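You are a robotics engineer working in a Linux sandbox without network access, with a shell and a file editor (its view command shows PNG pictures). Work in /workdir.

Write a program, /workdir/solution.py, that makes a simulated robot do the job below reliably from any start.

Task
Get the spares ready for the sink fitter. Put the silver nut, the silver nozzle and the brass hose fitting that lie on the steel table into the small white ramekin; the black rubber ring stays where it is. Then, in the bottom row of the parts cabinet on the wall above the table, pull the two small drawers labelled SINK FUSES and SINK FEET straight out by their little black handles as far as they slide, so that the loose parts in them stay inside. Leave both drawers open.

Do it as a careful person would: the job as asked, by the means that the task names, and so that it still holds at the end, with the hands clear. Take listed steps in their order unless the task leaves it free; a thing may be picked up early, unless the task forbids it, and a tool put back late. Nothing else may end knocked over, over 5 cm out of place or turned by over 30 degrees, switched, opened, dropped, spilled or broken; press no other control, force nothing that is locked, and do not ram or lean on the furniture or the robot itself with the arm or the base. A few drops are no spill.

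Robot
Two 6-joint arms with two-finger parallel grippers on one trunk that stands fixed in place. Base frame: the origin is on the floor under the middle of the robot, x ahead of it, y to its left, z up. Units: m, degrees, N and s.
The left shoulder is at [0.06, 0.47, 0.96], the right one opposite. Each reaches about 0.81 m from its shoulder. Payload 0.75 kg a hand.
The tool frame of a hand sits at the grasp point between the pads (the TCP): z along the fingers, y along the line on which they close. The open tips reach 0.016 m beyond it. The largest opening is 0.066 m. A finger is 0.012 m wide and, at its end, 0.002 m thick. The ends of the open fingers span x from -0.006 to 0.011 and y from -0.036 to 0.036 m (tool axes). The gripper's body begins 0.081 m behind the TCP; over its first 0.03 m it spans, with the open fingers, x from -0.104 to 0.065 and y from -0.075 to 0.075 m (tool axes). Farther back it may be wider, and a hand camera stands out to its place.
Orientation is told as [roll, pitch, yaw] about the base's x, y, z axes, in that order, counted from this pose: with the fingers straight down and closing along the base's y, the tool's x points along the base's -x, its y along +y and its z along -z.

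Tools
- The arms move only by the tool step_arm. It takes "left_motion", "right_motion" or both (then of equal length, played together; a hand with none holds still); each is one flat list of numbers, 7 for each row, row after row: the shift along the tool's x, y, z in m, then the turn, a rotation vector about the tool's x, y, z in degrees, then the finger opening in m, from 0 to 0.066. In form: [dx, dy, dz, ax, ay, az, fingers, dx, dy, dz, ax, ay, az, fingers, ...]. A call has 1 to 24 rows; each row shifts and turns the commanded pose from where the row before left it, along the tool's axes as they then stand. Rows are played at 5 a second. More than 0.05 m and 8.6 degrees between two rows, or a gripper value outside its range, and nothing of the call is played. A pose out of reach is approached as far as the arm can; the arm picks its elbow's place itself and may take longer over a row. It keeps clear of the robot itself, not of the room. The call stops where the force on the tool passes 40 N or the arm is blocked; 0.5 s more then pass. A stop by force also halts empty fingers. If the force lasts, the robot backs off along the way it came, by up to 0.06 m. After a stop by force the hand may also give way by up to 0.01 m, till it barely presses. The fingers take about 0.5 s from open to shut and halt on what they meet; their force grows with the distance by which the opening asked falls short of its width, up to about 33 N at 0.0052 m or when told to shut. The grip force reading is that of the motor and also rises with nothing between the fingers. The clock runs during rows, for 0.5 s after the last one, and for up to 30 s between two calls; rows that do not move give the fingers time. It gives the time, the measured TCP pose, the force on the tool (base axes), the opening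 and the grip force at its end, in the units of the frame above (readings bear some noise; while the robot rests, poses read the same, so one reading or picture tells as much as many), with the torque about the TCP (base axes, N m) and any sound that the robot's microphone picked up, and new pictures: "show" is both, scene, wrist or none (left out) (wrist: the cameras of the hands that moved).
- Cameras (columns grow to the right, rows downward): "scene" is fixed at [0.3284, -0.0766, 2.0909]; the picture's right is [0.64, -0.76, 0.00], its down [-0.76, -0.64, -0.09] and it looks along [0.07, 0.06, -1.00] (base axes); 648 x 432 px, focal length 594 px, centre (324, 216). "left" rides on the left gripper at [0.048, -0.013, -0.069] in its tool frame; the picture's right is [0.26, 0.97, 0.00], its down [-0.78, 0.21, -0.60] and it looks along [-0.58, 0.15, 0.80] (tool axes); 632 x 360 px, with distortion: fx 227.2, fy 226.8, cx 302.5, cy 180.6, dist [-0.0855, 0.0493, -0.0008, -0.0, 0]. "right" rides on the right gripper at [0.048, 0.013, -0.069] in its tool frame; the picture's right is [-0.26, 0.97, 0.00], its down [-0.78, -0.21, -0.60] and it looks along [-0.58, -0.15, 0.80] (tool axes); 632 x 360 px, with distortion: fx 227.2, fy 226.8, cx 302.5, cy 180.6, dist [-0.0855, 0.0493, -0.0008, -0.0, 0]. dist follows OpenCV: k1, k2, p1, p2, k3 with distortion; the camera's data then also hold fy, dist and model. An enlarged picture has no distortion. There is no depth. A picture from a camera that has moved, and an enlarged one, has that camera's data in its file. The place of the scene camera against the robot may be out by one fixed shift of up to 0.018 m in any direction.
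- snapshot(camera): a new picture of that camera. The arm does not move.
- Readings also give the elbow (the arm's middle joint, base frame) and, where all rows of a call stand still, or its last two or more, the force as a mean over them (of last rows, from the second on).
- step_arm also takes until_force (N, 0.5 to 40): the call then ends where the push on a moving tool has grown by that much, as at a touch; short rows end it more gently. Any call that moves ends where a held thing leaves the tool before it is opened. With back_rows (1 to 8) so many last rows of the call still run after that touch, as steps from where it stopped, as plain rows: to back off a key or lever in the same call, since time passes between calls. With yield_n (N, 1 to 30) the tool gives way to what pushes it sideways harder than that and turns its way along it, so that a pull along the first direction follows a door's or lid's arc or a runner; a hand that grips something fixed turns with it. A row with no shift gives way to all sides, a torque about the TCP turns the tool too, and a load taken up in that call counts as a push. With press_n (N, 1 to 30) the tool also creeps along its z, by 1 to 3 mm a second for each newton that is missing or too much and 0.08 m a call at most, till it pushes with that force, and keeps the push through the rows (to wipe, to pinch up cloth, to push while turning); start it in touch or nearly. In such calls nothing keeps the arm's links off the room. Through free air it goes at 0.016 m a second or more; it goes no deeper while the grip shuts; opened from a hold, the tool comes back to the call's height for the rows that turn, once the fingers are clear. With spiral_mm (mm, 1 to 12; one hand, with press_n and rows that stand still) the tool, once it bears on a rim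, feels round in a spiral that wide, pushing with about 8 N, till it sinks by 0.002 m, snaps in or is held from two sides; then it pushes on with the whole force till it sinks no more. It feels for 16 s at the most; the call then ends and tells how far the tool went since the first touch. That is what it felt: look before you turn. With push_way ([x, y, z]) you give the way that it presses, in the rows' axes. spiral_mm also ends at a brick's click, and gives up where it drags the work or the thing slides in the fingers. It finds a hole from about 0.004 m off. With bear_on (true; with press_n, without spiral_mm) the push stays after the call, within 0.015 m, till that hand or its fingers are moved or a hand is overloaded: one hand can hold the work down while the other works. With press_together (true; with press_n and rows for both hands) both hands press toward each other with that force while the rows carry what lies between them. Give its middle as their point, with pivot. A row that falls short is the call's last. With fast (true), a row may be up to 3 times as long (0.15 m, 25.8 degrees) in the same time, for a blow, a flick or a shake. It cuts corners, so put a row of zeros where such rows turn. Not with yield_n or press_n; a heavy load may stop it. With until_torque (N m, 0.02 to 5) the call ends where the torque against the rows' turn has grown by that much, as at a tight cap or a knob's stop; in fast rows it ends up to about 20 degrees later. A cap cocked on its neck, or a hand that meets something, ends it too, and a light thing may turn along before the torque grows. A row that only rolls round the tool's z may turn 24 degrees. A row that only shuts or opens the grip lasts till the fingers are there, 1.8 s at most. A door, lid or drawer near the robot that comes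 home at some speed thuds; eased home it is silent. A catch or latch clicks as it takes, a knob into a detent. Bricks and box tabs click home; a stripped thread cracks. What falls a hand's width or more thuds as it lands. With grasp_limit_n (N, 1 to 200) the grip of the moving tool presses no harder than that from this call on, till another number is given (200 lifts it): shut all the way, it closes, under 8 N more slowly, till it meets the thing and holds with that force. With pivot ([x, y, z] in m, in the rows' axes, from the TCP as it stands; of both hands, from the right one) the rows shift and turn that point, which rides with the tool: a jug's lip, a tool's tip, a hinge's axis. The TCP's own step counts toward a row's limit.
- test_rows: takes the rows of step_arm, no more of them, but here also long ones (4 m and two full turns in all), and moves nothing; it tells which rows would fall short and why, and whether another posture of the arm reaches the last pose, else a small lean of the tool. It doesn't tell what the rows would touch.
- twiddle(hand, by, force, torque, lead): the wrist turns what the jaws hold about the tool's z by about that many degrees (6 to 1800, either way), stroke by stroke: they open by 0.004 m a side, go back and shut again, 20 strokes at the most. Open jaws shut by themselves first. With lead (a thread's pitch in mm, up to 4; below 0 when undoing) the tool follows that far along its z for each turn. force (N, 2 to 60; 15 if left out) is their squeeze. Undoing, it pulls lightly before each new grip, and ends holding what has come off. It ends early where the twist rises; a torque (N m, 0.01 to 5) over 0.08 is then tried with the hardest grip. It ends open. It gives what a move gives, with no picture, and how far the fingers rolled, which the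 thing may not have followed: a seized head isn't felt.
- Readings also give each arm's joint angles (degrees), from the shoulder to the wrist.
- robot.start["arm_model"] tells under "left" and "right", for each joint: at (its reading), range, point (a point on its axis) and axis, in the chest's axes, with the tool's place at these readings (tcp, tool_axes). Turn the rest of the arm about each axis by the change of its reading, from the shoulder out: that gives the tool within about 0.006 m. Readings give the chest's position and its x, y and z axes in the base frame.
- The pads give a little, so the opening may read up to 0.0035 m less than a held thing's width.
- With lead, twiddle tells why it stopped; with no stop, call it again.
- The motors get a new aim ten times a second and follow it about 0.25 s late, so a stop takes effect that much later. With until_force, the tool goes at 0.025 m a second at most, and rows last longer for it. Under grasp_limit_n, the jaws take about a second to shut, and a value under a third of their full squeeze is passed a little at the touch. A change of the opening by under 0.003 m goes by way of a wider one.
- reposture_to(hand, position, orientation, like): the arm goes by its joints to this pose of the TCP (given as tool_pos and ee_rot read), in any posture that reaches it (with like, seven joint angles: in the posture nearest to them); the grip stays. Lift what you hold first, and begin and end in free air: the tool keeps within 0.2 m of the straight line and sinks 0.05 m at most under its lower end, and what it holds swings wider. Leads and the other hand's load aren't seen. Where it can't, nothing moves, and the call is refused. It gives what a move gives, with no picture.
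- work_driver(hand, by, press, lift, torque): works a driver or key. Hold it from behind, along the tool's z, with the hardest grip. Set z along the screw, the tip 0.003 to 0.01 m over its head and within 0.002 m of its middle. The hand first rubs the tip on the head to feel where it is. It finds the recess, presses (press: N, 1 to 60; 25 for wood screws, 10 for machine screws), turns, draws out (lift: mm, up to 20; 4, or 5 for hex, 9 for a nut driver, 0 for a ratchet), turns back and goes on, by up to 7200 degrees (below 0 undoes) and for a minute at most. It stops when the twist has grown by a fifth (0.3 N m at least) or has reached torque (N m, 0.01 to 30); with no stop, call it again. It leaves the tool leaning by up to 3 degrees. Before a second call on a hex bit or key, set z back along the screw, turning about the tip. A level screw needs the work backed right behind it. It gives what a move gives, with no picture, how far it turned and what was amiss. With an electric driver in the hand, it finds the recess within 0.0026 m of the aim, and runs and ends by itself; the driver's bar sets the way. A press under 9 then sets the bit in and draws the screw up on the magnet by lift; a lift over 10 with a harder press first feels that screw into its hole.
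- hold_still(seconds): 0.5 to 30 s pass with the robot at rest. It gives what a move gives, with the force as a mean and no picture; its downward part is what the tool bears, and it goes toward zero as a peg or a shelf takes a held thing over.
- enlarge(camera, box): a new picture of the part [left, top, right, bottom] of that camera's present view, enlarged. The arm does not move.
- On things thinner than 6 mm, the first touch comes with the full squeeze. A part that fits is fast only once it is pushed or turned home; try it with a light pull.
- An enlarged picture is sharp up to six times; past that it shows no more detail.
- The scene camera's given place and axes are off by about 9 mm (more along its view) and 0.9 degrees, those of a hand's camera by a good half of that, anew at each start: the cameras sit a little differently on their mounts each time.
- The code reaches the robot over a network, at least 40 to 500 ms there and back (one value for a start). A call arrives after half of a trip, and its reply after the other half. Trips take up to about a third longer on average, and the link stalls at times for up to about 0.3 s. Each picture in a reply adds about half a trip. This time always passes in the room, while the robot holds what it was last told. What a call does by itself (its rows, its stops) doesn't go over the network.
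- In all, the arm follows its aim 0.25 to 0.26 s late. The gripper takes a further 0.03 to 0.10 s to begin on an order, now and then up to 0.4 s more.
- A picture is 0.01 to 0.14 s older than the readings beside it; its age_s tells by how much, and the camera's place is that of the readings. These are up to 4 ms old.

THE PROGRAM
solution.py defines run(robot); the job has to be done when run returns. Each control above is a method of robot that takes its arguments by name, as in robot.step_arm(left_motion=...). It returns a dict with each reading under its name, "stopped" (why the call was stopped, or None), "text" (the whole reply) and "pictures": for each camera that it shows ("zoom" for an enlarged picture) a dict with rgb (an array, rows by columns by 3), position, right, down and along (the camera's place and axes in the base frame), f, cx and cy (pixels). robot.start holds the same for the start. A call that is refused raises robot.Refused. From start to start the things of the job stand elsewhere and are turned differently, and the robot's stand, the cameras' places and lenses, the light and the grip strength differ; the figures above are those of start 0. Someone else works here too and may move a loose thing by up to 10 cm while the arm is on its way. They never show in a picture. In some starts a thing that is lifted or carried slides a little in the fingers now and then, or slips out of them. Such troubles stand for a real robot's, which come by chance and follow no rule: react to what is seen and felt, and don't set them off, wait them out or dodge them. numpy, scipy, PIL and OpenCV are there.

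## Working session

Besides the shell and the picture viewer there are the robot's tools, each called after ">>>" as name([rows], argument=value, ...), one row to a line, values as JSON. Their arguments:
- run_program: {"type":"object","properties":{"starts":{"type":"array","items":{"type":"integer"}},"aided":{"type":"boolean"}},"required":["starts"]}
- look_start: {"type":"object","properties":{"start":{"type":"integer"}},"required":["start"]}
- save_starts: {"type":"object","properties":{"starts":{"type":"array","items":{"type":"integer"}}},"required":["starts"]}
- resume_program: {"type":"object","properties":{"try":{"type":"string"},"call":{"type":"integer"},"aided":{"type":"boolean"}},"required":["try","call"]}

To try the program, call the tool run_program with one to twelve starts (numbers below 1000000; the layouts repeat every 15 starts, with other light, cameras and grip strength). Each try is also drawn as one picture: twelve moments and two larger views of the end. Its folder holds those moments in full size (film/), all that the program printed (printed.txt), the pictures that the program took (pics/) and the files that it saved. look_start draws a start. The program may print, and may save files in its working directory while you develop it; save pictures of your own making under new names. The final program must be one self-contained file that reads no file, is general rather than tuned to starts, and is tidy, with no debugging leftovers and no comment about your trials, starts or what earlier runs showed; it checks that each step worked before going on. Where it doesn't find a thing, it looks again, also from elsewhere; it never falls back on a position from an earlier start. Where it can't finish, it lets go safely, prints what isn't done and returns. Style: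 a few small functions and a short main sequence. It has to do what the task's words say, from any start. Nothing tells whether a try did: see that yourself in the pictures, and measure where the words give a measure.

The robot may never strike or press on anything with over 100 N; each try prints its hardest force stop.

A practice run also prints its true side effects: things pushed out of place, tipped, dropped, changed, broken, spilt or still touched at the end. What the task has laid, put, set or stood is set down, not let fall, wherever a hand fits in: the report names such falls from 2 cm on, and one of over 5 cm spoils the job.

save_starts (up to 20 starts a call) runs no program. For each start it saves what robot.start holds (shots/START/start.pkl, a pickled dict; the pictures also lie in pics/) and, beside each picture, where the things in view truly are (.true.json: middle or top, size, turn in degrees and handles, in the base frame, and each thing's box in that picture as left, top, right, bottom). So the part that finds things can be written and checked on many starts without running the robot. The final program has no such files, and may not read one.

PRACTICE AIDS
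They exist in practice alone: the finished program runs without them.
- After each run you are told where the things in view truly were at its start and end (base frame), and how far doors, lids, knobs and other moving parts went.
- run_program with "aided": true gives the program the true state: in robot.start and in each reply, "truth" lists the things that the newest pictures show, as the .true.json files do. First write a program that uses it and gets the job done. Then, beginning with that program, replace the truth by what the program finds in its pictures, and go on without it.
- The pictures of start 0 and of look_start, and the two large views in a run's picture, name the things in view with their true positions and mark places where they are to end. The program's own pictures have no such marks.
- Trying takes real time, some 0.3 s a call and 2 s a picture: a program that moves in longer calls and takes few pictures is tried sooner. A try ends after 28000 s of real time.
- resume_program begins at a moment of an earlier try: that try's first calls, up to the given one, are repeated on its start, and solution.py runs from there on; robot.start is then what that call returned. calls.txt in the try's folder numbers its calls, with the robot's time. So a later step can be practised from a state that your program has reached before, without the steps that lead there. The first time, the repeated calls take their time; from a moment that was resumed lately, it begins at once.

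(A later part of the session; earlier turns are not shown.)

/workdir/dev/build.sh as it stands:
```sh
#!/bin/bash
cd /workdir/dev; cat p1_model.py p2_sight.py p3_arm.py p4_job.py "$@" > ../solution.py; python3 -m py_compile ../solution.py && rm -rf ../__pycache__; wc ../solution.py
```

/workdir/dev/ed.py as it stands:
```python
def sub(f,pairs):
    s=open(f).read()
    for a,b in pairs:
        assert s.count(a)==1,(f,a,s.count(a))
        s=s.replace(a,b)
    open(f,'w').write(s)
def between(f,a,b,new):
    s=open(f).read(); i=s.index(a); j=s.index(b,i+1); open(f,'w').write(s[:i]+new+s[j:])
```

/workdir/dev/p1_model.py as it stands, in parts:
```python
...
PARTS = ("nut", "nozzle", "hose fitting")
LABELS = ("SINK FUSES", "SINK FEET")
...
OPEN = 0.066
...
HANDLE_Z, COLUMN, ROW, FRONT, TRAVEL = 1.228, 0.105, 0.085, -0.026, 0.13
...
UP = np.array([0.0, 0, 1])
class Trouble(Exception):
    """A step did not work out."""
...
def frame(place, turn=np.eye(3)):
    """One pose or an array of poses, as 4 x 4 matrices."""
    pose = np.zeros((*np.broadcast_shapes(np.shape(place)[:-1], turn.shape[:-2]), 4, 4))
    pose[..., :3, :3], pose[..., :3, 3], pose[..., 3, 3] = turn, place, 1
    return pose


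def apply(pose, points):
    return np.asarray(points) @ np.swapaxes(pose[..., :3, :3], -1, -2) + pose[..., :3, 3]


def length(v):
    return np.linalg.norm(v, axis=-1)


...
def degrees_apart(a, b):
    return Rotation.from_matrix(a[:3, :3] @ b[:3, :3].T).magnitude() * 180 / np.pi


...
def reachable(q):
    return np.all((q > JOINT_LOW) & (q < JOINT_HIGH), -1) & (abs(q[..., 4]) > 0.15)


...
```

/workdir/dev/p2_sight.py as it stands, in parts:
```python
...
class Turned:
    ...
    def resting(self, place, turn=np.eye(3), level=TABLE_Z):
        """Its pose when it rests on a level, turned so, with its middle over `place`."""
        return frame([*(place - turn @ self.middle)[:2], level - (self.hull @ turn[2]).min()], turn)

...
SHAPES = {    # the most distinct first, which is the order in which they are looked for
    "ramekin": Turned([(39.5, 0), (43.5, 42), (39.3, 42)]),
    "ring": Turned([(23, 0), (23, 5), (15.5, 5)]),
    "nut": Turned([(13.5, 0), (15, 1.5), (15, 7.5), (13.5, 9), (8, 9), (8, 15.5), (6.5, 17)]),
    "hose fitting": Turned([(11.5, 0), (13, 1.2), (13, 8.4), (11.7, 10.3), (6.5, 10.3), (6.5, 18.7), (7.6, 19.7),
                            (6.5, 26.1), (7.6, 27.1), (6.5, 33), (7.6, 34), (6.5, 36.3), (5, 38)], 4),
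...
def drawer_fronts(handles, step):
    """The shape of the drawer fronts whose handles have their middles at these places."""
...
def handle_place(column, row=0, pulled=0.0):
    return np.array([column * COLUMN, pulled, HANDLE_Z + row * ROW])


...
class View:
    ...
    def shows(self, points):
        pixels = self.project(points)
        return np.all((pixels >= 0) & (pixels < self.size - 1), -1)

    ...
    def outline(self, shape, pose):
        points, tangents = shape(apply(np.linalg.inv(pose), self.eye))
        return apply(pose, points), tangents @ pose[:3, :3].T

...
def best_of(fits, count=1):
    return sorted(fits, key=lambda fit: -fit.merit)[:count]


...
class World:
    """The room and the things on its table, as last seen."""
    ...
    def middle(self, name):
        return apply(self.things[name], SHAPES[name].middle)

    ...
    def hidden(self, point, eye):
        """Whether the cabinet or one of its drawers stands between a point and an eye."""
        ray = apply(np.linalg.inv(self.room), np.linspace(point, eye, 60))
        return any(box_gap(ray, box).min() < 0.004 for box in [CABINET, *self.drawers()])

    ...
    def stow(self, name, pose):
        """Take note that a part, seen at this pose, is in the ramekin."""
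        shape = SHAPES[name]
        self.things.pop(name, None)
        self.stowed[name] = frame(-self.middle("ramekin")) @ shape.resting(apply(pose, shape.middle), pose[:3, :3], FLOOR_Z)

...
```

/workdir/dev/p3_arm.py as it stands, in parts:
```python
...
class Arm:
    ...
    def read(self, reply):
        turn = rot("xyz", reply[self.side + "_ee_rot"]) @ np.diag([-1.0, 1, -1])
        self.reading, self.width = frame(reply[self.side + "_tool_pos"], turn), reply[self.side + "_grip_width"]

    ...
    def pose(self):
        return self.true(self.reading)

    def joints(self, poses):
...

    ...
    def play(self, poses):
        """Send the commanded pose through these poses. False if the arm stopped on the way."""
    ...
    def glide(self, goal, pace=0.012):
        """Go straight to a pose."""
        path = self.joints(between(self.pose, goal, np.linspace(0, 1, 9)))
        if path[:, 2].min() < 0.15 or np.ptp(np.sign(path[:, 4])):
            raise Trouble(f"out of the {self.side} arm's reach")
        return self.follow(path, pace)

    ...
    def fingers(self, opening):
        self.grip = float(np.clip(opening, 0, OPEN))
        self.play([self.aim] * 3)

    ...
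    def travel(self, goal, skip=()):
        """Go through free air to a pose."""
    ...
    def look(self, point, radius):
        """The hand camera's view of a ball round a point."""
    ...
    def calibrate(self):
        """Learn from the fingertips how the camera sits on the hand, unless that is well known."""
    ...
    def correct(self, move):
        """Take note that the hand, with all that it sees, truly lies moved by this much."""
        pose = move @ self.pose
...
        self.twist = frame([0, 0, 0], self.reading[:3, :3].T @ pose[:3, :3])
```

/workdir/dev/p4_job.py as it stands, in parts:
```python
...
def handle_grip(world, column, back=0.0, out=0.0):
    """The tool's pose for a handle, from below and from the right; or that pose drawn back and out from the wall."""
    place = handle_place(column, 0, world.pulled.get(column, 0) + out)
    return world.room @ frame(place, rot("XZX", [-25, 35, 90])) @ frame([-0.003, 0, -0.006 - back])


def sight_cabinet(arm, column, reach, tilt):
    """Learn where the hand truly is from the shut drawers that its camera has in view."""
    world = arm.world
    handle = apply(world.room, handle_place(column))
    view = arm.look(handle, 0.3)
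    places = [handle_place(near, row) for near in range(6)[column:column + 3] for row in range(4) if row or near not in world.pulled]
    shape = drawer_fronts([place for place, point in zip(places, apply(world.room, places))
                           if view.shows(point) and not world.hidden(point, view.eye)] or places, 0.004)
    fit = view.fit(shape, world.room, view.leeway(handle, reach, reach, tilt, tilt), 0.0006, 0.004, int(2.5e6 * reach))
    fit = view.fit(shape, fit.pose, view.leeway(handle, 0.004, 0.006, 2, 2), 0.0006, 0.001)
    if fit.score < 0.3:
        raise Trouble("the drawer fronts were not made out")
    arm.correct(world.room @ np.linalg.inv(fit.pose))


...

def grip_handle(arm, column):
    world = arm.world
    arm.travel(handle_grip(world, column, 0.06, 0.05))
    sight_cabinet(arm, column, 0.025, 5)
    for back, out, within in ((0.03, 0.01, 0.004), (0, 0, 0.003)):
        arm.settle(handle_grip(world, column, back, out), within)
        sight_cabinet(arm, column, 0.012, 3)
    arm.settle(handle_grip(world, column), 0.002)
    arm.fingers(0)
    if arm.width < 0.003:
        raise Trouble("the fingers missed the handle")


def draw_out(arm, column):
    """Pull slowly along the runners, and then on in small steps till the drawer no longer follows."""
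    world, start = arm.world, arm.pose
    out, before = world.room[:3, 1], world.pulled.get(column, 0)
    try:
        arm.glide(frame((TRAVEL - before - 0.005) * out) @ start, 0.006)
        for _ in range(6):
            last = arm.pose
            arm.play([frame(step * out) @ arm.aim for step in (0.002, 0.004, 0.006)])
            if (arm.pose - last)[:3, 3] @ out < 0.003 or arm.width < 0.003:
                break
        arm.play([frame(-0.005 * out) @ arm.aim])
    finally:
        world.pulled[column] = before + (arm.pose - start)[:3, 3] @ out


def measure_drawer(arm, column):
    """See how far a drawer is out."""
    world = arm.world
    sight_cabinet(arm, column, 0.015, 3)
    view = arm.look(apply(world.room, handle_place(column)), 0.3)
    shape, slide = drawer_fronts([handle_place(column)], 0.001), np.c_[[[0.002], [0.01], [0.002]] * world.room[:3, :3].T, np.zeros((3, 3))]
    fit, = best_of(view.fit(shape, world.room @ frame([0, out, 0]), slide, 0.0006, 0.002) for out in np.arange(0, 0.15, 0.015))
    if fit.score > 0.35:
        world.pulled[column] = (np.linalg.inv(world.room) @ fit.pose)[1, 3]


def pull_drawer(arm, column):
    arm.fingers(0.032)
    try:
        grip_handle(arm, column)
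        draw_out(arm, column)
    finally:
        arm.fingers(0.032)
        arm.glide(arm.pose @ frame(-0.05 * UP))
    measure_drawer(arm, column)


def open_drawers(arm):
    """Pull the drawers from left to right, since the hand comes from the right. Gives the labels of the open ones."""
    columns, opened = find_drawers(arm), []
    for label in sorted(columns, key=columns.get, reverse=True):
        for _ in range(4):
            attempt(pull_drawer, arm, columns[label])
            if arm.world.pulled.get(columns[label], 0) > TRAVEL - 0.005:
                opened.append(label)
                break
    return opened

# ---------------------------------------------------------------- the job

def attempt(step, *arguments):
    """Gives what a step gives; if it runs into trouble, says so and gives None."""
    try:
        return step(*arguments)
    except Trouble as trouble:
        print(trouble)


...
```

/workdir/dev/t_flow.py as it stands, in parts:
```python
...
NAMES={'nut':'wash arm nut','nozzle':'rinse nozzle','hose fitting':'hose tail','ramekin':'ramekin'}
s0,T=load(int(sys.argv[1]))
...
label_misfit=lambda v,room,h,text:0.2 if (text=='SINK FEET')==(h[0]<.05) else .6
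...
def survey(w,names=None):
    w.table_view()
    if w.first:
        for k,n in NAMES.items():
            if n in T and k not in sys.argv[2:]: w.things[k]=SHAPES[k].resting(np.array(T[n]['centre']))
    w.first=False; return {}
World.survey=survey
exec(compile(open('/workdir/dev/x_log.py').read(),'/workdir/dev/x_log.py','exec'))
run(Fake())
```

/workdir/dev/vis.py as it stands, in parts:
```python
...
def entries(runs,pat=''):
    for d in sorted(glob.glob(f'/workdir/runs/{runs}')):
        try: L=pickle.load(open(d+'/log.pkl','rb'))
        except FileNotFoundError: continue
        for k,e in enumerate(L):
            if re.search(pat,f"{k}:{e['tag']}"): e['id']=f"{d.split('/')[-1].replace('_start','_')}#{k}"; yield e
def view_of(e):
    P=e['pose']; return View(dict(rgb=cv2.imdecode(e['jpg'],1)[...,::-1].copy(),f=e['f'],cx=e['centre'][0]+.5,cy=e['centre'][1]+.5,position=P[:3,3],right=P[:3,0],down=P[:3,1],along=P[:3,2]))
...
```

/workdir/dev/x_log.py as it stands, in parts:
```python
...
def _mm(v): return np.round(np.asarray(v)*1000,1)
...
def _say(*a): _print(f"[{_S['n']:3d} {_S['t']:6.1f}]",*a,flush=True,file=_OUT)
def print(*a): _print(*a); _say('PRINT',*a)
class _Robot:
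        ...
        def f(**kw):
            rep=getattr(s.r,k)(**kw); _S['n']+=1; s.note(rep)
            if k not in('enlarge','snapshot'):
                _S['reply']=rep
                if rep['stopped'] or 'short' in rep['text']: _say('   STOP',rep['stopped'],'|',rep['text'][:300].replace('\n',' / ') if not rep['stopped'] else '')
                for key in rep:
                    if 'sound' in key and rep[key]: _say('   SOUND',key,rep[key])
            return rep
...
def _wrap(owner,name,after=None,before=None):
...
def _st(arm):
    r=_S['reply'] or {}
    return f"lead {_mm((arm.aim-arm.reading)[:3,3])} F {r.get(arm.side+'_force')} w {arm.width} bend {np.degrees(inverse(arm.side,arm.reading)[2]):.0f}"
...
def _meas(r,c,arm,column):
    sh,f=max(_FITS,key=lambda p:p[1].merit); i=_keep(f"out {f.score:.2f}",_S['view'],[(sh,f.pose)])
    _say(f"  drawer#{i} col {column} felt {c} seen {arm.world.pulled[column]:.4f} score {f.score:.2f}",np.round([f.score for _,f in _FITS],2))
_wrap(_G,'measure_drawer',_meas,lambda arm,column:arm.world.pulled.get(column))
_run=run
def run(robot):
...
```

```bash
cd /workdir/dev; python3 - <<'E'
from ed import *
between('p4_job.py','def sight_cabinet','def grip_handle','''def fronts_in_view(world, view, column):
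    """The shape of the shut drawers that a view shows, from a column on to the left."""
    places = [handle_place(near, row) for near in range(6)[column:column + 3] for row in range(4) if row or near not in world.pulled]
    shown = [place for place, point in zip(places, apply(world.room, places)) if view.shows(point) and not world.hidden(point, view.eye)]
    return drawer_fronts(shown or places, 0.004)


def sight_cabinet(arm, column, reach, tilt):
    """Learn where the hand truly is from the shut drawers that its camera has in view."""
    world = arm.world
    handle = apply(world.room, handle_place(column))
    view = arm.look(handle, 0.3)
    shape, turns = fronts_in_view(world, view, column), np.radians(tilt) * np.eye(3)
    lever = view.outline(shape, world.room)[0].mean(0) - arm.pose[:3, 3]
    leeway = np.block([[reach * np.eye(3), 0 * turns], [np.cross(turns, lever), turns]])
    fit = view.fit(shape, world.room, leeway, 0.001, 0.004, int(4e6 * reach), 25)
    fit = view.fit(shape, fit.pose, view.leeway(handle, 0.006, 0.01, 3, 3), 0.0006, 0.0015)
    if fit.score < 0.38:
        raise Trouble("the drawer fronts were not made out")
    arm.correct(world.room @ np.linalg.inv(fit.pose))


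def find_corner(arm, out):
    """Get the hand's bearing at the cabinet. The drawers look alike, but none lies right of its corner or below it."""
    world = arm.world
    arm.travel(handle_grip(world, 0, 0.06, out))
    arm.calibrate()
    sight_cabinet(arm, 0, 0.075, 14)
    for cell in ((-1, 0), (0, -1)):
        place = apply(world.room, handle_place(*cell))
        view = arm.look(place, 0.3)
        if view.fit(drawer_fronts([handle_place(*cell)], 0.002), world.room, view.leeway(place, 0.004, 0.004), 0.0006, 0.001).score > 0.4:
            arm.correct(frame(apply(world.room, handle_place(0)) - place))
    return True


def read_label(arm, column, back):
    """The wanted label that a drawer bears, if any, read from so far back."""
    world = arm.world
    arm.travel(handle_grip(world, column, back, 0.05))
    sight_cabinet(arm, column, 0.03, 6)
    view = arm.look(apply(world.room, handle_place(column, 0.35, FRONT)), 0.06)
    misfit, label = min((label_misfit(view, world.room, handle_place(column), label), label) for label in LABELS)
    return label if misfit < 0.36 else None


def find_drawers(arm):
    """Go along the bottom row, as far as the arm reaches, till the wanted labels are found. Gives their columns."""
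    columns = {}
    arm.fingers(OPEN)
    for out, back in ((0.1, 0.06), (0.13, 0.1), (0.08, 0.03)):
        if len(columns) < len(LABELS) and attempt(find_corner, arm, out):
            for column in range(6):
                if len(columns) < len(LABELS) and reachable(arm.joints(handle_grip(arm.world, column, back, 0.05))):
                    columns[attempt(read_label, arm, column, back)] = column
                    columns.pop(None, None)
    return columns


''')
between('p4_job.py','def draw_out','def pull_drawer','''def draw_out(arm, column):
    """Pull slowly along the runners, and then on in small steps till the drawer no longer follows."""
    world, start = arm.world, arm.pose
    out, before = world.room[:3, 1], world.pulled.get(column, 0)
    world.pulled[column] = before
    going = arm.glide(frame((TRAVEL - before - 0.005) * out) @ start, 0.006)
    for _ in range(8):
        last = arm.pose
        going = going and arm.play([frame(step * out) @ arm.aim for step in (0.002, 0.004, 0.006)]) and arm.width > 0.003
        world.pulled[column] = before + (arm.pose - start)[:3, 3] @ out
        if going and (arm.pose - last)[:3, 3] @ out < 0.003 and world.pulled[column] > TRAVEL - 0.01:
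            world.pulled[column] = TRAVEL
            arm.play([frame(-0.005 * out) @ arm.aim])
            return True
    return False


def see_drawer(arm, column):
    """Look how far a drawer is out. False if that is not what the hand has felt."""
    world = arm.world
    sight_cabinet(arm, column, 0.02, 4)
    view = arm.look(apply(world.room, handle_place(column)), 0.3)
    shape, slide = drawer_fronts([handle_place(column)], 0.001), np.c_[[[0.004], [0.01], [0.004]] * world.room[:3, :3].T, np.zeros((3, 3))]
    fit, = best_of(view.fit(shape, world.room @ frame([0, out, 0]), slide, 0.0006, 0.002) for out in np.arange(0, 0.15, 0.015))
    seen = (np.linalg.inv(world.room) @ fit.pose)[1, 3]
    if fit.score > 0.35 and abs(seen - world.pulled.get(column, 0)) > 0.018:
        world.pulled[column] = min(seen, TRAVEL)
        return False
    return True


''')
between('p4_job.py','def pull_drawer','# ---------------------------------------------------------------- the job','''def pull_drawer(arm, column):
    """True if the drawer has come to its stop and stays there."""
    arm.fingers(0.032)
    try:
        grip_handle(arm, column)
        at_stop = draw_out(arm, column)
    finally:
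        arm.fingers(0.032)
        arm.glide(arm.pose @ frame(-0.05 * UP))
    return see_drawer(arm, column) and at_stop


def open_drawers(arm):
    """Pull the drawers from left to right, since the hand comes from the right. Gives the labels of the open ones."""
    columns = find_drawers(arm)
    return [label for label in sorted(columns, key=columns.get, reverse=True)
            if any(attempt(pull_drawer, arm, columns[label]) for _ in range(4))]


''')
s=open('x_log.py').read().replace("'measure_drawer'","'see_drawer'").replace("seen {arm.world.pulled[column]:.4f}","seen {(np.linalg.inv(arm.world.room)@f.pose)[1,3]:.4f} agree {r}").replace(",np.round([f.score for _,f in _FITS],2))",")")
s=s.replace("_run=run","""_wrap(_G,'draw_out',lambda r,c,arm,column:_say(f"  draw_out {r} felt {(arm.pose-c)[:3,3]@arm.world.room[:3,1]:.4f}",_st(arm)),lambda arm,column:arm.pose)
_wrap(_G,'find_corner',lambda r,c,arm,out:_say(f"  corner last phantom {_FITS[-1][1].score:.2f} shift {_mm(arm.shift[:3,3])} twist {degrees_apart(arm.twist,np.eye(4)):.1f}"))
_wrap(Arm,'back_off',lambda r,c,arm:_S['n']>c[0] and _say(f"  back_off {arm.side} {_mm((arm.pose-c[1])[:3,3])}"),lambda arm:(_S['n'],arm.pose))
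_run=run""")
open('x_log.py','w').write(s)
E
export OMP_NUM_THREADS=1 OPENBLAS_NUM_THREADS=1; cat > t_surv2.py <<'E'
# replays the surveys of a run with the present survey code
import sys; sys.path.insert(0,'/workdir/dev')
from vis import *
w=None; last=None
for e in entries(sys.argv[1],'survey'):
    run=e['id'].split('#')[0]; k=int(e['id'].split('#')[1])
    if run!=last: w=World.__new__(World); w.things={}; w.stowed={}; w.pulled={}; w.backdrop=None; last=run
    elif len(sys.argv)>2 and str(k) not in sys.argv[2].split(','): continue
    v=view_of(e); w.room=e['room']; w.eye=v.eye; w.table_view=lambda:v; T=e['truth']; t=time.time()
    for n in PARTS:
        if w.backdrop and length(np.array(T[NAMES[n]]['centre'][:2])-T['ramekin']['centre'][:2])<0.035 and n not in w.stowed: w.stow(n,SHAPES[n].resting(w.middle('ramekin')))
    old=World.search; log=[]
    def search(view,name,way): F=old(w,view,name,way); log.append((name,way,best_of(F))); return F
    w.search=search; r=w.survey(); line=e['id']
    for n,way,F in log:
        if n in PARTS: line+=f" | {n[:4]} {way[:2]} "+(f"{F[0].score:.2f} e{np.round(1000*(apply(F[0].pose,SHAPES[n].middle)-T[NAMES[n]]['centre'])[:2]).astype(int)}" if F else '-')
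    print(line,f"{time.time()-t:.0f}s",flush=True)
E
(python3 t_surv2.py 013_start210 12,23,24,33 > /tmp/a.txt 2>&1;  python3 t_surv2.py 013_start211 24,38 >> /tmp/a.txt 2>&1) &  (python3 t_surv2.py 013_start212 27,42,45,97 > /tmp/b.txt 2>&1;  python3 t_surv2.py 013_start214 24,58 >> /tmp/b.txt 2>&1); wait; cat /tmp/a.txt /tmp/b.txt;  timeout 500 python3 t_flow.py 3 | tail -20; grep -E "back_off|corner|draw_out" /tmp/trace.txt
```

```text
013_210#0 | nut up 0.66 e[-4 -6] | hose up 0.41 e[-2 -4] | nozz up 0.59 e[-4 -4] 6s
013_210#12 | nut le 0.55 e[-3 -4] | hose up 0.41 e[-2 -3] | nozz up 0.58 e[-4 -4] 6s
013_210#23 | nut le 0.44 e[6 2] | hose up 0.40 e[-2 -4] | nozz le - | nozz up - | nozz fa - 22s
013_210#24 | nut le 0.44 e[8 2] | hose up 0.40 e[-2 -5] | nozz le - | nozz up - | nozz fa - 21s
013_210#33 | nut le 0.44 e[7 2] | hose up 0.41 e[-2 -4] | nozz le - | nozz up - | nozz fa - 22s
013_211#0 | nut up 0.57 e[ -2 -12] | hose up 0.54 e[ -7 -10] | nozz up 0.57 e[-8 -8] 5s
013_211#24 | nut le 0.49 e[ -2 -12] | hose up 0.53 e[ -5 -12] | nozz le 0.45 e[ -4 -11] 8s
013_211#38 | nut le 0.49 e[ -4 -12] | hose le - | hose up - | hose fa - | nozz le 0.43 e[  0 -13] 25s
013_212#0 | nut up 0.62 e[-10  -7] | hose up 0.60 e[-16  -5] | nozz up 0.59 e[-14  -6] 6s
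013_212#27 | nut le 0.53 e[-12  -3] | hose up 0.60 e[-16  -5] | nozz up 0.59 e[-15  -6] 6s
013_212#42 | nut le 0.50 e[-10  -3] | hose up 0.60 e[-15  -5] | nozz le - | nozz up - | nozz fa - 19s
013_212#45 | nut le 0.50 e[-8 -3] | hose up 0.60 e[-16  -5] | nozz le - | nozz up - | nozz fa - 17s
013_212#97 | nut le 0.46 e[-17  -3] | hose le - | hose up - | hose fa - | nozz le 0.38 e[5 8] | nozz up - | nozz fa - 36s
013_214#0 | nut up 0.53 e[ 1 -6] | hose up 0.43 e[ 3 -2] | nozz up 0.56 e[ 3 -3] 6s
013_214#24 | nut le 0.50 e[ 3 -3] | hose up 0.42 e[ 3 -1] | nozz le 0.33 e[ 3 -1] | nozz up - | nozz fa - 21s
013_214#58 | nut le 0.38 e[ 9 -8] | nut up - | nut fa - | hose le - | hose up - | hose fa - | nozz le 0.35 e[ 2 -4] | nozz up - | nozz fa - 50s
out of the right arm's reach
out of the right arm's reach
Not done: SINK FUSES is not fully open; SINK FEET is not fully open.
[  1    2.3]   back_off right [-35.3  35.3  -0. ]
[133  128.0]   corner last phantom 0.60 shift [74.2 74.2 85. ] twist 0.0
[157  157.7]   draw_out False felt 0.1727 lead [ -0.1   3.5 -10.5] F None w 0.014 bend 38
[179  187.6]   draw_out False felt 0.1727 lead [ -0.1   3.5 -10.5] F None w 0.014 bend 38
[201  217.5]   draw_out False felt 0.1727 lead [ -0.1   3.5 -10.5] F None w 0.014 bend 38
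[223  247.4]   draw_out False felt 0.1727 lead [ -0.1   3.5 -10.5] F None w 0.014 bend 38
```

```bash
cd /workdir; ls; ls dev; wc -l dev/p*.py dev/x_log.py; cat dev/build.sh
```

```text
dev
pics
runs
shots
solution.py
start0
build.sh
common.py
ed.py
lib0.py
mont.py
old
ov.py
p1_model.py
p2_sight.py
p3_arm.py
p4_job.py
show.py
showlog.py
t_cab.py
t_cab2.py
t_dims.py
t_edge.py
t_fing.py
t_flow.py
t_label.py
t_plan.py
t_plate.py
t_ram.py
t_reach.py
t_room.py
t_surv.py
t_surv2.py
t_sysid.py
t_tab.py
tr.sh
vis.py
x_base.py
x_data.py
x_flip.py
x_fric.py
x_job.py
x_log.py
x_sysid.py
x_truth.py
  144 dev/p1_model.py
  367 dev/p2_sight.py
  217 dev/p3_arm.py
  497 dev/p4_job.py
  104 dev/x_log.py
 1329 total
#!/bin/bash
cd /workdir/dev; cat p1_model.py p2_sight.py p3_arm.py p4_job.py "$@" > ../solution.py; python3 -m py_compile ../solution.py && rm -rf ../__pycache__; wc ../solution.py
```

```bash
cd /workdir/dev; cat p1_model.py; cat p3_arm.py
```

```text
"""Put three spares into the ramekin, then pull two labelled drawers fully open.

Every place comes from the pictures: known shapes are fitted to their edges, first
with the scene camera and then, close up, with the camera of the working hand.
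The constants are the shapes of the robot, the furniture and the parts, in metres.
"""
import itertools
from collections import namedtuple

import cv2
import numpy as np
from scipy.spatial.transform import Rotation

PARTS = ("nut", "nozzle", "hose fitting")
LABELS = ("SINK FUSES", "SINK FEET")

# The robot.
SHOULDER = {"left": np.array([0.06, 0.47, 0.96]), "right": np.array([0.06, -0.47, 0.96])}
UPPER_ARM, FOREARM, HAND = 0.3059, 0.3, 0.1997
JOINT_LOW = np.radians([-170, -88, 15, -85, -100, -168])
JOINT_HIGH = np.radians([170, 80, 163, 85, 122, 168])
PLATE = np.array([[-0.24, -0.61, 0.0], [0.18, 0.61, 0.835]])
OPEN = 0.066
FINGER_CORNER = np.array([0.008, 0, 0.016])

# The furniture, in the room frame: its origin is on the floor under the handle of the
# cabinet's bottom right drawer, x runs left along the wall and y out of the wall.
TABLE = np.array([[-0.087, -0.165], [0.61, 0.199]])
TABLE_Z, FLOOR_Z = 0.88, 0.885    # its top, and the ramekin's floor
HANDLE_Z, COLUMN, ROW, FRONT, TRAVEL = 1.228, 0.105, 0.085, -0.026, 0.13
CABINET = np.array([[-0.056, -0.19, 1.19], [0.581, FRONT, 1.54]])
FURNITURE = np.array([
    CABINET,
    [[-0.035, -0.19, 1.22], [0.56, 0.004, 1.49]],     # its handles
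    [[-1.5, -0.6, 0.0], [1.5, -0.19, 2.5]],           # wall
    [[-0.087, -0.19, 0.0], [0.61, -0.175, 0.96]],     # splashback
    [[-0.35, -0.19, 1.02], [-0.245, -0.065, 1.7]],    # can crusher
    [[-0.39, -0.19, 1.15], [-0.24, -0.06, 1.7]],      # its head
    [[0.385, 0.43, 0.0], [1.2, 1.5, 0.92]],           # side counter
    [[0.46, 0.45, 0.0], [1.2, 1.5, 1.03]],            # what stands on it
    [[0.6, 0.43, 0.0], [1.2, 1.5, 1.2]],
])
UP = np.array([0.0, 0, 1])


class Trouble(Exception):
    """A step did not work out."""


# ---------------------------------------------------------------- geometry

def rot(axes, angles):
    return Rotation.from_euler(axes, angles, degrees=True).as_matrix()


def frame(place, turn=np.eye(3)):
    """One pose or an array of poses, as 4 x 4 matrices."""
    pose = np.zeros((*np.broadcast_shapes(np.shape(place)[:-1], turn.shape[:-2]), 4, 4))
    pose[..., :3, :3], pose[..., :3, 3], pose[..., 3, 3] = turn, place, 1
    return pose


def apply(pose, points):
    return np.asarray(points) @ np.swapaxes(pose[..., :3, :3], -1, -2) + pose[..., :3, 3]


def length(v):
    return np.linalg.norm(v, axis=-1)


def unit(v):
    return v / np.maximum(length(v), 1e-12)[..., None]


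def between(start, end, shares):
    """Poses along the straight way from one pose to another."""
    shares = np.reshape(shares, (-1, 1))
    turn = Rotation.from_matrix(end[:3, :3] @ start[:3, :3].T).as_rotvec()
    return frame(start[:3, 3] + shares * (end - start)[:3, 3],
                 Rotation.from_rotvec(shares * turn).as_matrix() @ start[:3, :3])


def degrees_apart(a, b):
    return Rotation.from_matrix(a[:3, :3] @ b[:3, :3].T).magnitude() * 180 / np.pi


def upright(pose):
    return pose[2, 2] > 0.9


def levelling(pose):
    """The least turn that brings a pose's z axis upright."""
    return Rotation.align_vectors([UP], [pose[:3, 2]])[0].as_matrix()


def pointing(heading, pitch):
    """Tool axes with level jaws and the fingers `pitch` degrees below the horizon."""
    return rot("ZY", np.stack(np.broadcast_arrays(heading, 90 + pitch), -1))


def forward(side, q):
    """Elbow places and tool poses for joint angles."""
    upper = Rotation.from_euler("ZY", q[..., :2])
    fore = upper * Rotation.from_rotvec(q[..., 2:3] * [0, 1, 0])
    tool = (fore * Rotation.from_euler("ZYZ", q[..., 3:])).as_matrix()
    elbow = SHOULDER[side] + upper.apply(UPPER_ARM * UP)
    return elbow, frame(elbow + fore.apply(FOREARM * UP) + HAND * tool[..., 2], tool)


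def inverse(side, pose):
    """Joint angles for tool poses; the elbow comes out straight where they are too far."""
    x, y, z = (pose[..., :3, 3] - HAND * pose[..., :3, 2] - SHOULDER[side]).T
    bend = np.arccos(np.clip((x * x + y * y + z * z - UPPER_ARM ** 2 - FOREARM ** 2) / (2 * UPPER_ARM * FOREARM), -1, 1))
    lean = np.arctan2(np.hypot(x, y), z) - np.arctan2(FOREARM * np.sin(bend), UPPER_ARM + FOREARM * np.cos(bend))
    fore = Rotation.from_euler("ZY", np.stack([np.arctan2(y, x), lean + bend], -1))
    m = (fore.inv().as_matrix() @ pose[..., :3, :3]).T
    way = np.copysign(1, m[2, 0])
    return np.stack([np.arctan2(y, x), lean, bend, np.arctan2(way * m[2, 1], way * m[2, 0]),
                     way * np.arccos(np.clip(m[2, 2], -1, 1)), np.arctan2(way * m[1, 2], -way * m[0, 2])], -1)


def reachable(q):
    return np.all((q > JOINT_LOW) & (q < JOINT_HIGH), -1) & (abs(q[..., 4]) > 0.15)


def gripper_balls(opening):
    """Balls (x, y, z, radius) in the tool frame that stand for the gripper."""
    balls = [[x, side * (opening / 2 + thick), 0.016 - back, 0] for back in np.linspace(0, 0.06, 16)
             for x in (0.008 + 0.28 * back, -0.003 - 0.36 * back) for thick in (0, 0.002 + 0.42 * back) for side in (-1, 1)]
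    balls += [[x, y, -0.09, 0.018] for x in (-0.01, 0.01) for y in np.linspace(-0.062, 0.062, 7)]
    balls += [[0.052, y, -0.08, 0.014] for y in (-0.013, 0.013)]
    balls += [[-0.098, 0, -0.11, 0.03], [-0.065, 0, -0.12, 0.025]]
    return np.array(balls + [[0, 0, z, 0.038] for z in (-0.125, -0.16, -0.2)])


def box_gap(points, box):
    beyond = np.maximum(box[0] - points, points - box[1])
    return length(np.maximum(beyond, 0)) + np.minimum(beyond.max(-1), 0)


def tube_gap(points, place, inner, outer, top):
    """Distance to an upright tube that stands on the table."""
    section = np.stack([length(points[..., :2] - place[:2]), points[..., 2]], -1)
    return box_gap(section, np.array([[inner, 0], [outer, top]]))


# ---------------------------------------------------------------- moving

def hand_balls(opening, load):
    if not load:
        return gripper_balls(opening)
    hull = apply(load[1], SHAPES[load[0]].hull[::3])
    return np.r_[gripper_balls(opening), np.c_[hull, np.zeros(len(hull))]]


class Arm:
    """One arm. Its goals are true tool poses, which lie shifted and twisted from those that it reads."""

    def __init__(self, side, world):
        self.side, self.world, self.robot = side, world, world.robot
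        self.read(self.robot.start)
        self.aim, self.grip = self.reading, OPEN
        self.sag, self.slack = np.zeros(6), np.zeros(6)
        self.shift, self.twist = np.eye(4), np.eye(4)
        self.lens = View(self.robot.start["pictures"][side], np.linalg.inv(self.reading))
        self.mount = Fit(0, 0, np.eye(4))
        self.load = None    # the name of the part in the hand and its pose in the tool frame

    def order(self, control, **arguments):
        """Call a control of the robot and take in its readings."""
        try:
            reply = getattr(self.robot, control)(**arguments)
        except self.robot.Refused as refusal:
            raise Trouble(f"{control} was refused: {refusal}")
        self.read(reply)
        return reply

    def read(self, reply):
        turn = rot("xyz", reply[self.side + "_ee_rot"]) @ np.diag([-1.0, 1, -1])
        self.reading, self.width = frame(reply[self.side + "_tool_pos"], turn), reply[self.side + "_grip_width"]

    def true(self, reading):
        return self.shift @ reading @ self.twist

    @property
    def pose(self):
        return self.true(self.reading)

    def joints(self, poses):
        return inverse(self.side, np.linalg.inv(self.shift) @ poses @ self.twist.T)

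    def clearance(self, q, opening, skip=()):
        """Least gap, for each row of joint angles, between the arm with its load and all else."""
        balls = hand_balls(opening, self.load)
        elbow, tool = forward(self.side, q)
        elbow, tool = apply(self.shift, elbow), self.true(tool)
        hand = balls[:, :3] @ tool[:, :3, :3].transpose(0, 2, 1) + tool[:, None, :3, 3]
        links = [np.linspace(elbow, end, 8, axis=1) for end in (apply(tool, -HAND * UP), (elbow + SHOULDER[self.side]) / 2)]
        gaps = self.world.gaps(np.concatenate([hand, *links], 1), skip)
        return (gaps - np.r_[balls[:, 3], np.full(16, 0.045)]).min(1)

    def play(self, poses):
        """Send the commanded pose through these poses. False if the arm stopped on the way."""
        steps = [self.aim]
        for pose in poses:
            parts = int(max(length((pose - steps[-1])[:3, 3]) / 0.045, degrees_apart(pose, steps[-1]) / 8)) + 1
            steps += list(between(steps[-1], pose, np.arange(1, parts + 1) / parts))
        for first in range(1, len(steps), 24):
            rows, aim = [], self.aim
            for pose in steps[first:first + 24]:
                step, aim = np.linalg.inv(aim) @ pose, pose
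                rows += [*step[:3, 3], *Rotation.from_matrix(step[:3, :3]).as_rotvec(degrees=True), self.grip]
            reply = self.order("step_arm", **{self.side + "_motion": [float(v) for v in rows]})
            stopped = reply["stopped"] or "short" in reply["text"]
            self.aim, self.slack = (self.reading, -self.sag) if stopped else (aim, self.slack)
            if self.load and self.width < 0.004:
                name, self.load = self.load[0], None
                raise Trouble(f"the {name} slipped out of the fingers")
            if stopped:
                return False
        return True

    def follow(self, path, pace):
        """Go along a path of joint angles, the command leading by the joints' sag and friction."""
        reach = length((self.reading[:3, 3] - SHOULDER[self.side])[:2])
        band = np.radians([0.13, 0.45 + 1.05 * reach, 0.3, 0.1, 0.17, 0.05])
        self.sag = np.clip(inverse(self.side, self.aim) - inverse(self.side, self.reading) - self.slack, -0.045, 0.045)
        strides = np.maximum(length(np.diff(forward(self.side, path)[1][:, :3, 3], axis=0)) / pace,
                             abs(np.diff(path, axis=0)).max(1) / (3.5 * pace))
        way = np.r_[0, np.cumsum(strides + 1e-6)]
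        t = np.linspace(0, 1, int(1.2 * way[-1]) + 3)
        q = np.stack([np.interp((t + t * t * (3 - 2 * t)) / 2 * way[-1], way, joint) for joint in path.T], 1)
        commands = []
        for k in range(len(q)):
            ahead = np.clip((q[min(k + 3, len(q) - 1)] - q[k]) / np.radians(0.15), -1, 1) ** 3
            self.slack = self.slack + ahead * band - abs(ahead) * self.slack
            commands.append(q[k] + self.sag + self.slack)
        commands = np.array(commands)
        commands[:, 2] = np.maximum(commands[:, 2], 0.15)
        return self.play(forward(self.side, commands)[1])

    def glide(self, goal, pace=0.012):
        """Go straight to a pose."""
        path = self.joints(between(self.pose, goal, np.linspace(0, 1, 9)))
        if path[:, 2].min() < 0.15 or np.ptp(np.sign(path[:, 4])):
            raise Trouble(f"out of the {self.side} arm's reach")
        return self.follow(path, pace)

    def settle(self, goal, within, pace=0.012):
        """Glide to a pose until the readings agree with it. True if they came to."""
        for _ in range(4):
            askew = degrees_apart(goal, self.pose) > 2
            if length((goal - self.pose)[:3, 3]) < within and not askew:
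                break
            self.glide(goal if askew else frame(goal[:3, 3], self.pose[:3, :3]), pace)
        return length((goal - self.pose)[:3, 3]) < within + 0.002

    def lower(self, goal):
        """Sink to a pose, or onto what is in the way, and stop pressing."""
        for gap in (0.008, 0):
            self.glide(frame(gap * UP) @ goal, 0.008)
            if (self.pose - goal)[2, 3] > gap + 0.006:
                break
        self.slack = np.zeros(6)
        self.play([forward(self.side, inverse(self.side, self.reading) + self.sag)[1]])

    def fingers(self, opening):
        self.grip = float(np.clip(opening, 0, OPEN))
        self.play([self.aim] * 3)

    def back_off(self):
        """If the arm is close to something, shift the hand the way that gains the most room."""
        if self.clearance(self.joints(self.pose[None]), self.grip)[0] < 0.005:
            steps = 0.01 * unit(np.mgrid[-1:2, -1:2, -1:2].reshape(3, -1).T)
            paths = [self.joints(frame(count * steps) @ self.pose) for count in range(1, 6)]
            room = sum(np.where(reachable(q), self.clearance(q, self.grip), -1) for q in paths)
            self.glide(frame(5 * steps[room.argmax()]) @ self.pose)

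    def detour(self, end, skip):
        """A path of joint angles to `end`: the direct one if it is clear, else one by way of a third posture."""
        start, random = inverse(self.side, self.reading), np.random.default_rng(0)
        first, last = self.clearance(np.array([start, end]), self.grip, skip)
        best, best_path = -0.02, None
        for spread in np.linspace(0, 1, 300) ** 2 * 0.7:
            via = (start + end) / 2 + spread * random.normal(size=6)
            if spread and (not reachable(via) or via[4] * end[4] < 0 or via[2] < min(start[2], end[2])):
                continue
            path = np.r_[np.linspace(start, via, 16), np.linspace(via, end, 16)[1:]]
            way = np.r_[0, np.cumsum(length(np.diff(forward(self.side, path)[1][:, :3, 3], axis=0)))]
            wanted = np.minimum(0.025, np.minimum(first + 0.1 * way, last + 0.1 * (way[-1] - way)))
            spare = (self.clearance(path, self.grip, skip) - wanted).min()
            if spare > best:
                best, best_path = spare, path
            if best > -0.002:
                break
        if best_path is None:
            raise Trouble(f"no clear way for the {self.side} arm")
        return best_path

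    def travel(self, goal, skip=()):
        """Go through free air to a pose."""
        end = self.joints(goal)
        if not reachable(end):
            raise Trouble(f"out of the {self.side} arm's reach")
        if end[4] * inverse(self.side, self.reading)[4] < 0:
            self.flip_wrist(np.sign(end[4]))
        for _ in range(4):
            if self.follow(self.detour(end, skip), 0.022 if self.load else 0.035):
                return
            if length((goal - self.pose)[:3, 3]) < 0.02:
                return
        raise Trouble(f"the {self.side} arm keeps being stopped")

    def folded(self, lean, bend, wrist):
        """A tool pose over the robot's own plate, clear of the room."""
        q = np.radians([-70 if self.side == "left" else 70, lean, bend, 0, wrist, 0])
        return forward(self.side, q)[1]

    def flip_wrist(self, way):
        """Bend the wrist through straight to its other side: down for the table, up for the drawers."""
        self.travel(self.true(self.folded(-10, 102, -30 * way)))
        goal = self.folded(-10, 102, 30 * way)
        turn = Rotation.from_matrix(goal[:3, :3] @ np.diag([-1.0, 1, -1])).as_euler("xyz", degrees=True)
        like = [70, -21, 0, 113, 0, 30 * way, 0]
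        self.order("reposture_to", hand=self.side, position=goal[:3, 3].tolist(), orientation=turn.tolist(), like=like)
        self.aim, self.twist = goal, np.eye(4)
        if degrees_apart(goal, self.reading) > 10:
            self.aim = self.reading
            raise Trouble(f"the {self.side} wrist did not come round")

    def rest(self):
        goal = self.true(self.folded(-16, 107, 74))
        if length((goal - self.pose)[:3, 3]) > 0.04:
            self.back_off()
            self.travel(goal)

    def look(self, point, radius):
        """The hand camera's view of a ball round a point."""
        point, size = apply(np.linalg.inv(self.pose), point), self.lens.size
        half = size / 2 * np.clip(2 * radius * self.lens.f / length(point - self.lens.eye) / size[1], 0.25, 1)
        middle = np.clip(self.lens.project(apply(self.mount.pose, point)), half, size - half)
        box = [int(v) for v in (*middle - half, *middle + half)]
        picture = self.robot.enlarge(camera=self.side, box=box)["pictures"]["zoom"]
        self.reading = View(picture).pose @ np.linalg.inv(self.lens.pose)
        return View(picture, self.pose @ np.linalg.inv(self.reading @ self.mount.pose))

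    def calibrate(self):
        """Learn from the fingertips how the camera sits on the hand, unless that is well known."""
        if self.mount.score < 0.9:
            view = self.look(apply(self.pose, 0.01 * UP), 0.04)
            shape, pose = fingertips(self.width), self.pose
            pose = view.fit(shape, pose, view.leeway(pose[:3, 3], 0.016, 0.02), 0.0003, 0.0012, 60000).pose
            fit = view.fit(shape, pose, view.leeway(pose[:3, 3], 0.002, 0.004), 0.0003, 0.0003)
            if fit.score > max(self.mount.score, 0.5):
                self.mount = fit._replace(pose=self.mount.pose @ np.linalg.inv(self.pose) @ fit.pose)

    def correct(self, move):
        """Take note that the hand, with all that it sees, truly lies moved by this much."""
        pose = move @ self.pose
        self.shift = frame((pose - self.reading)[:3, 3])
        self.twist = frame([0, 0, 0], self.reading[:3, :3].T @ pose[:3, :3])
```

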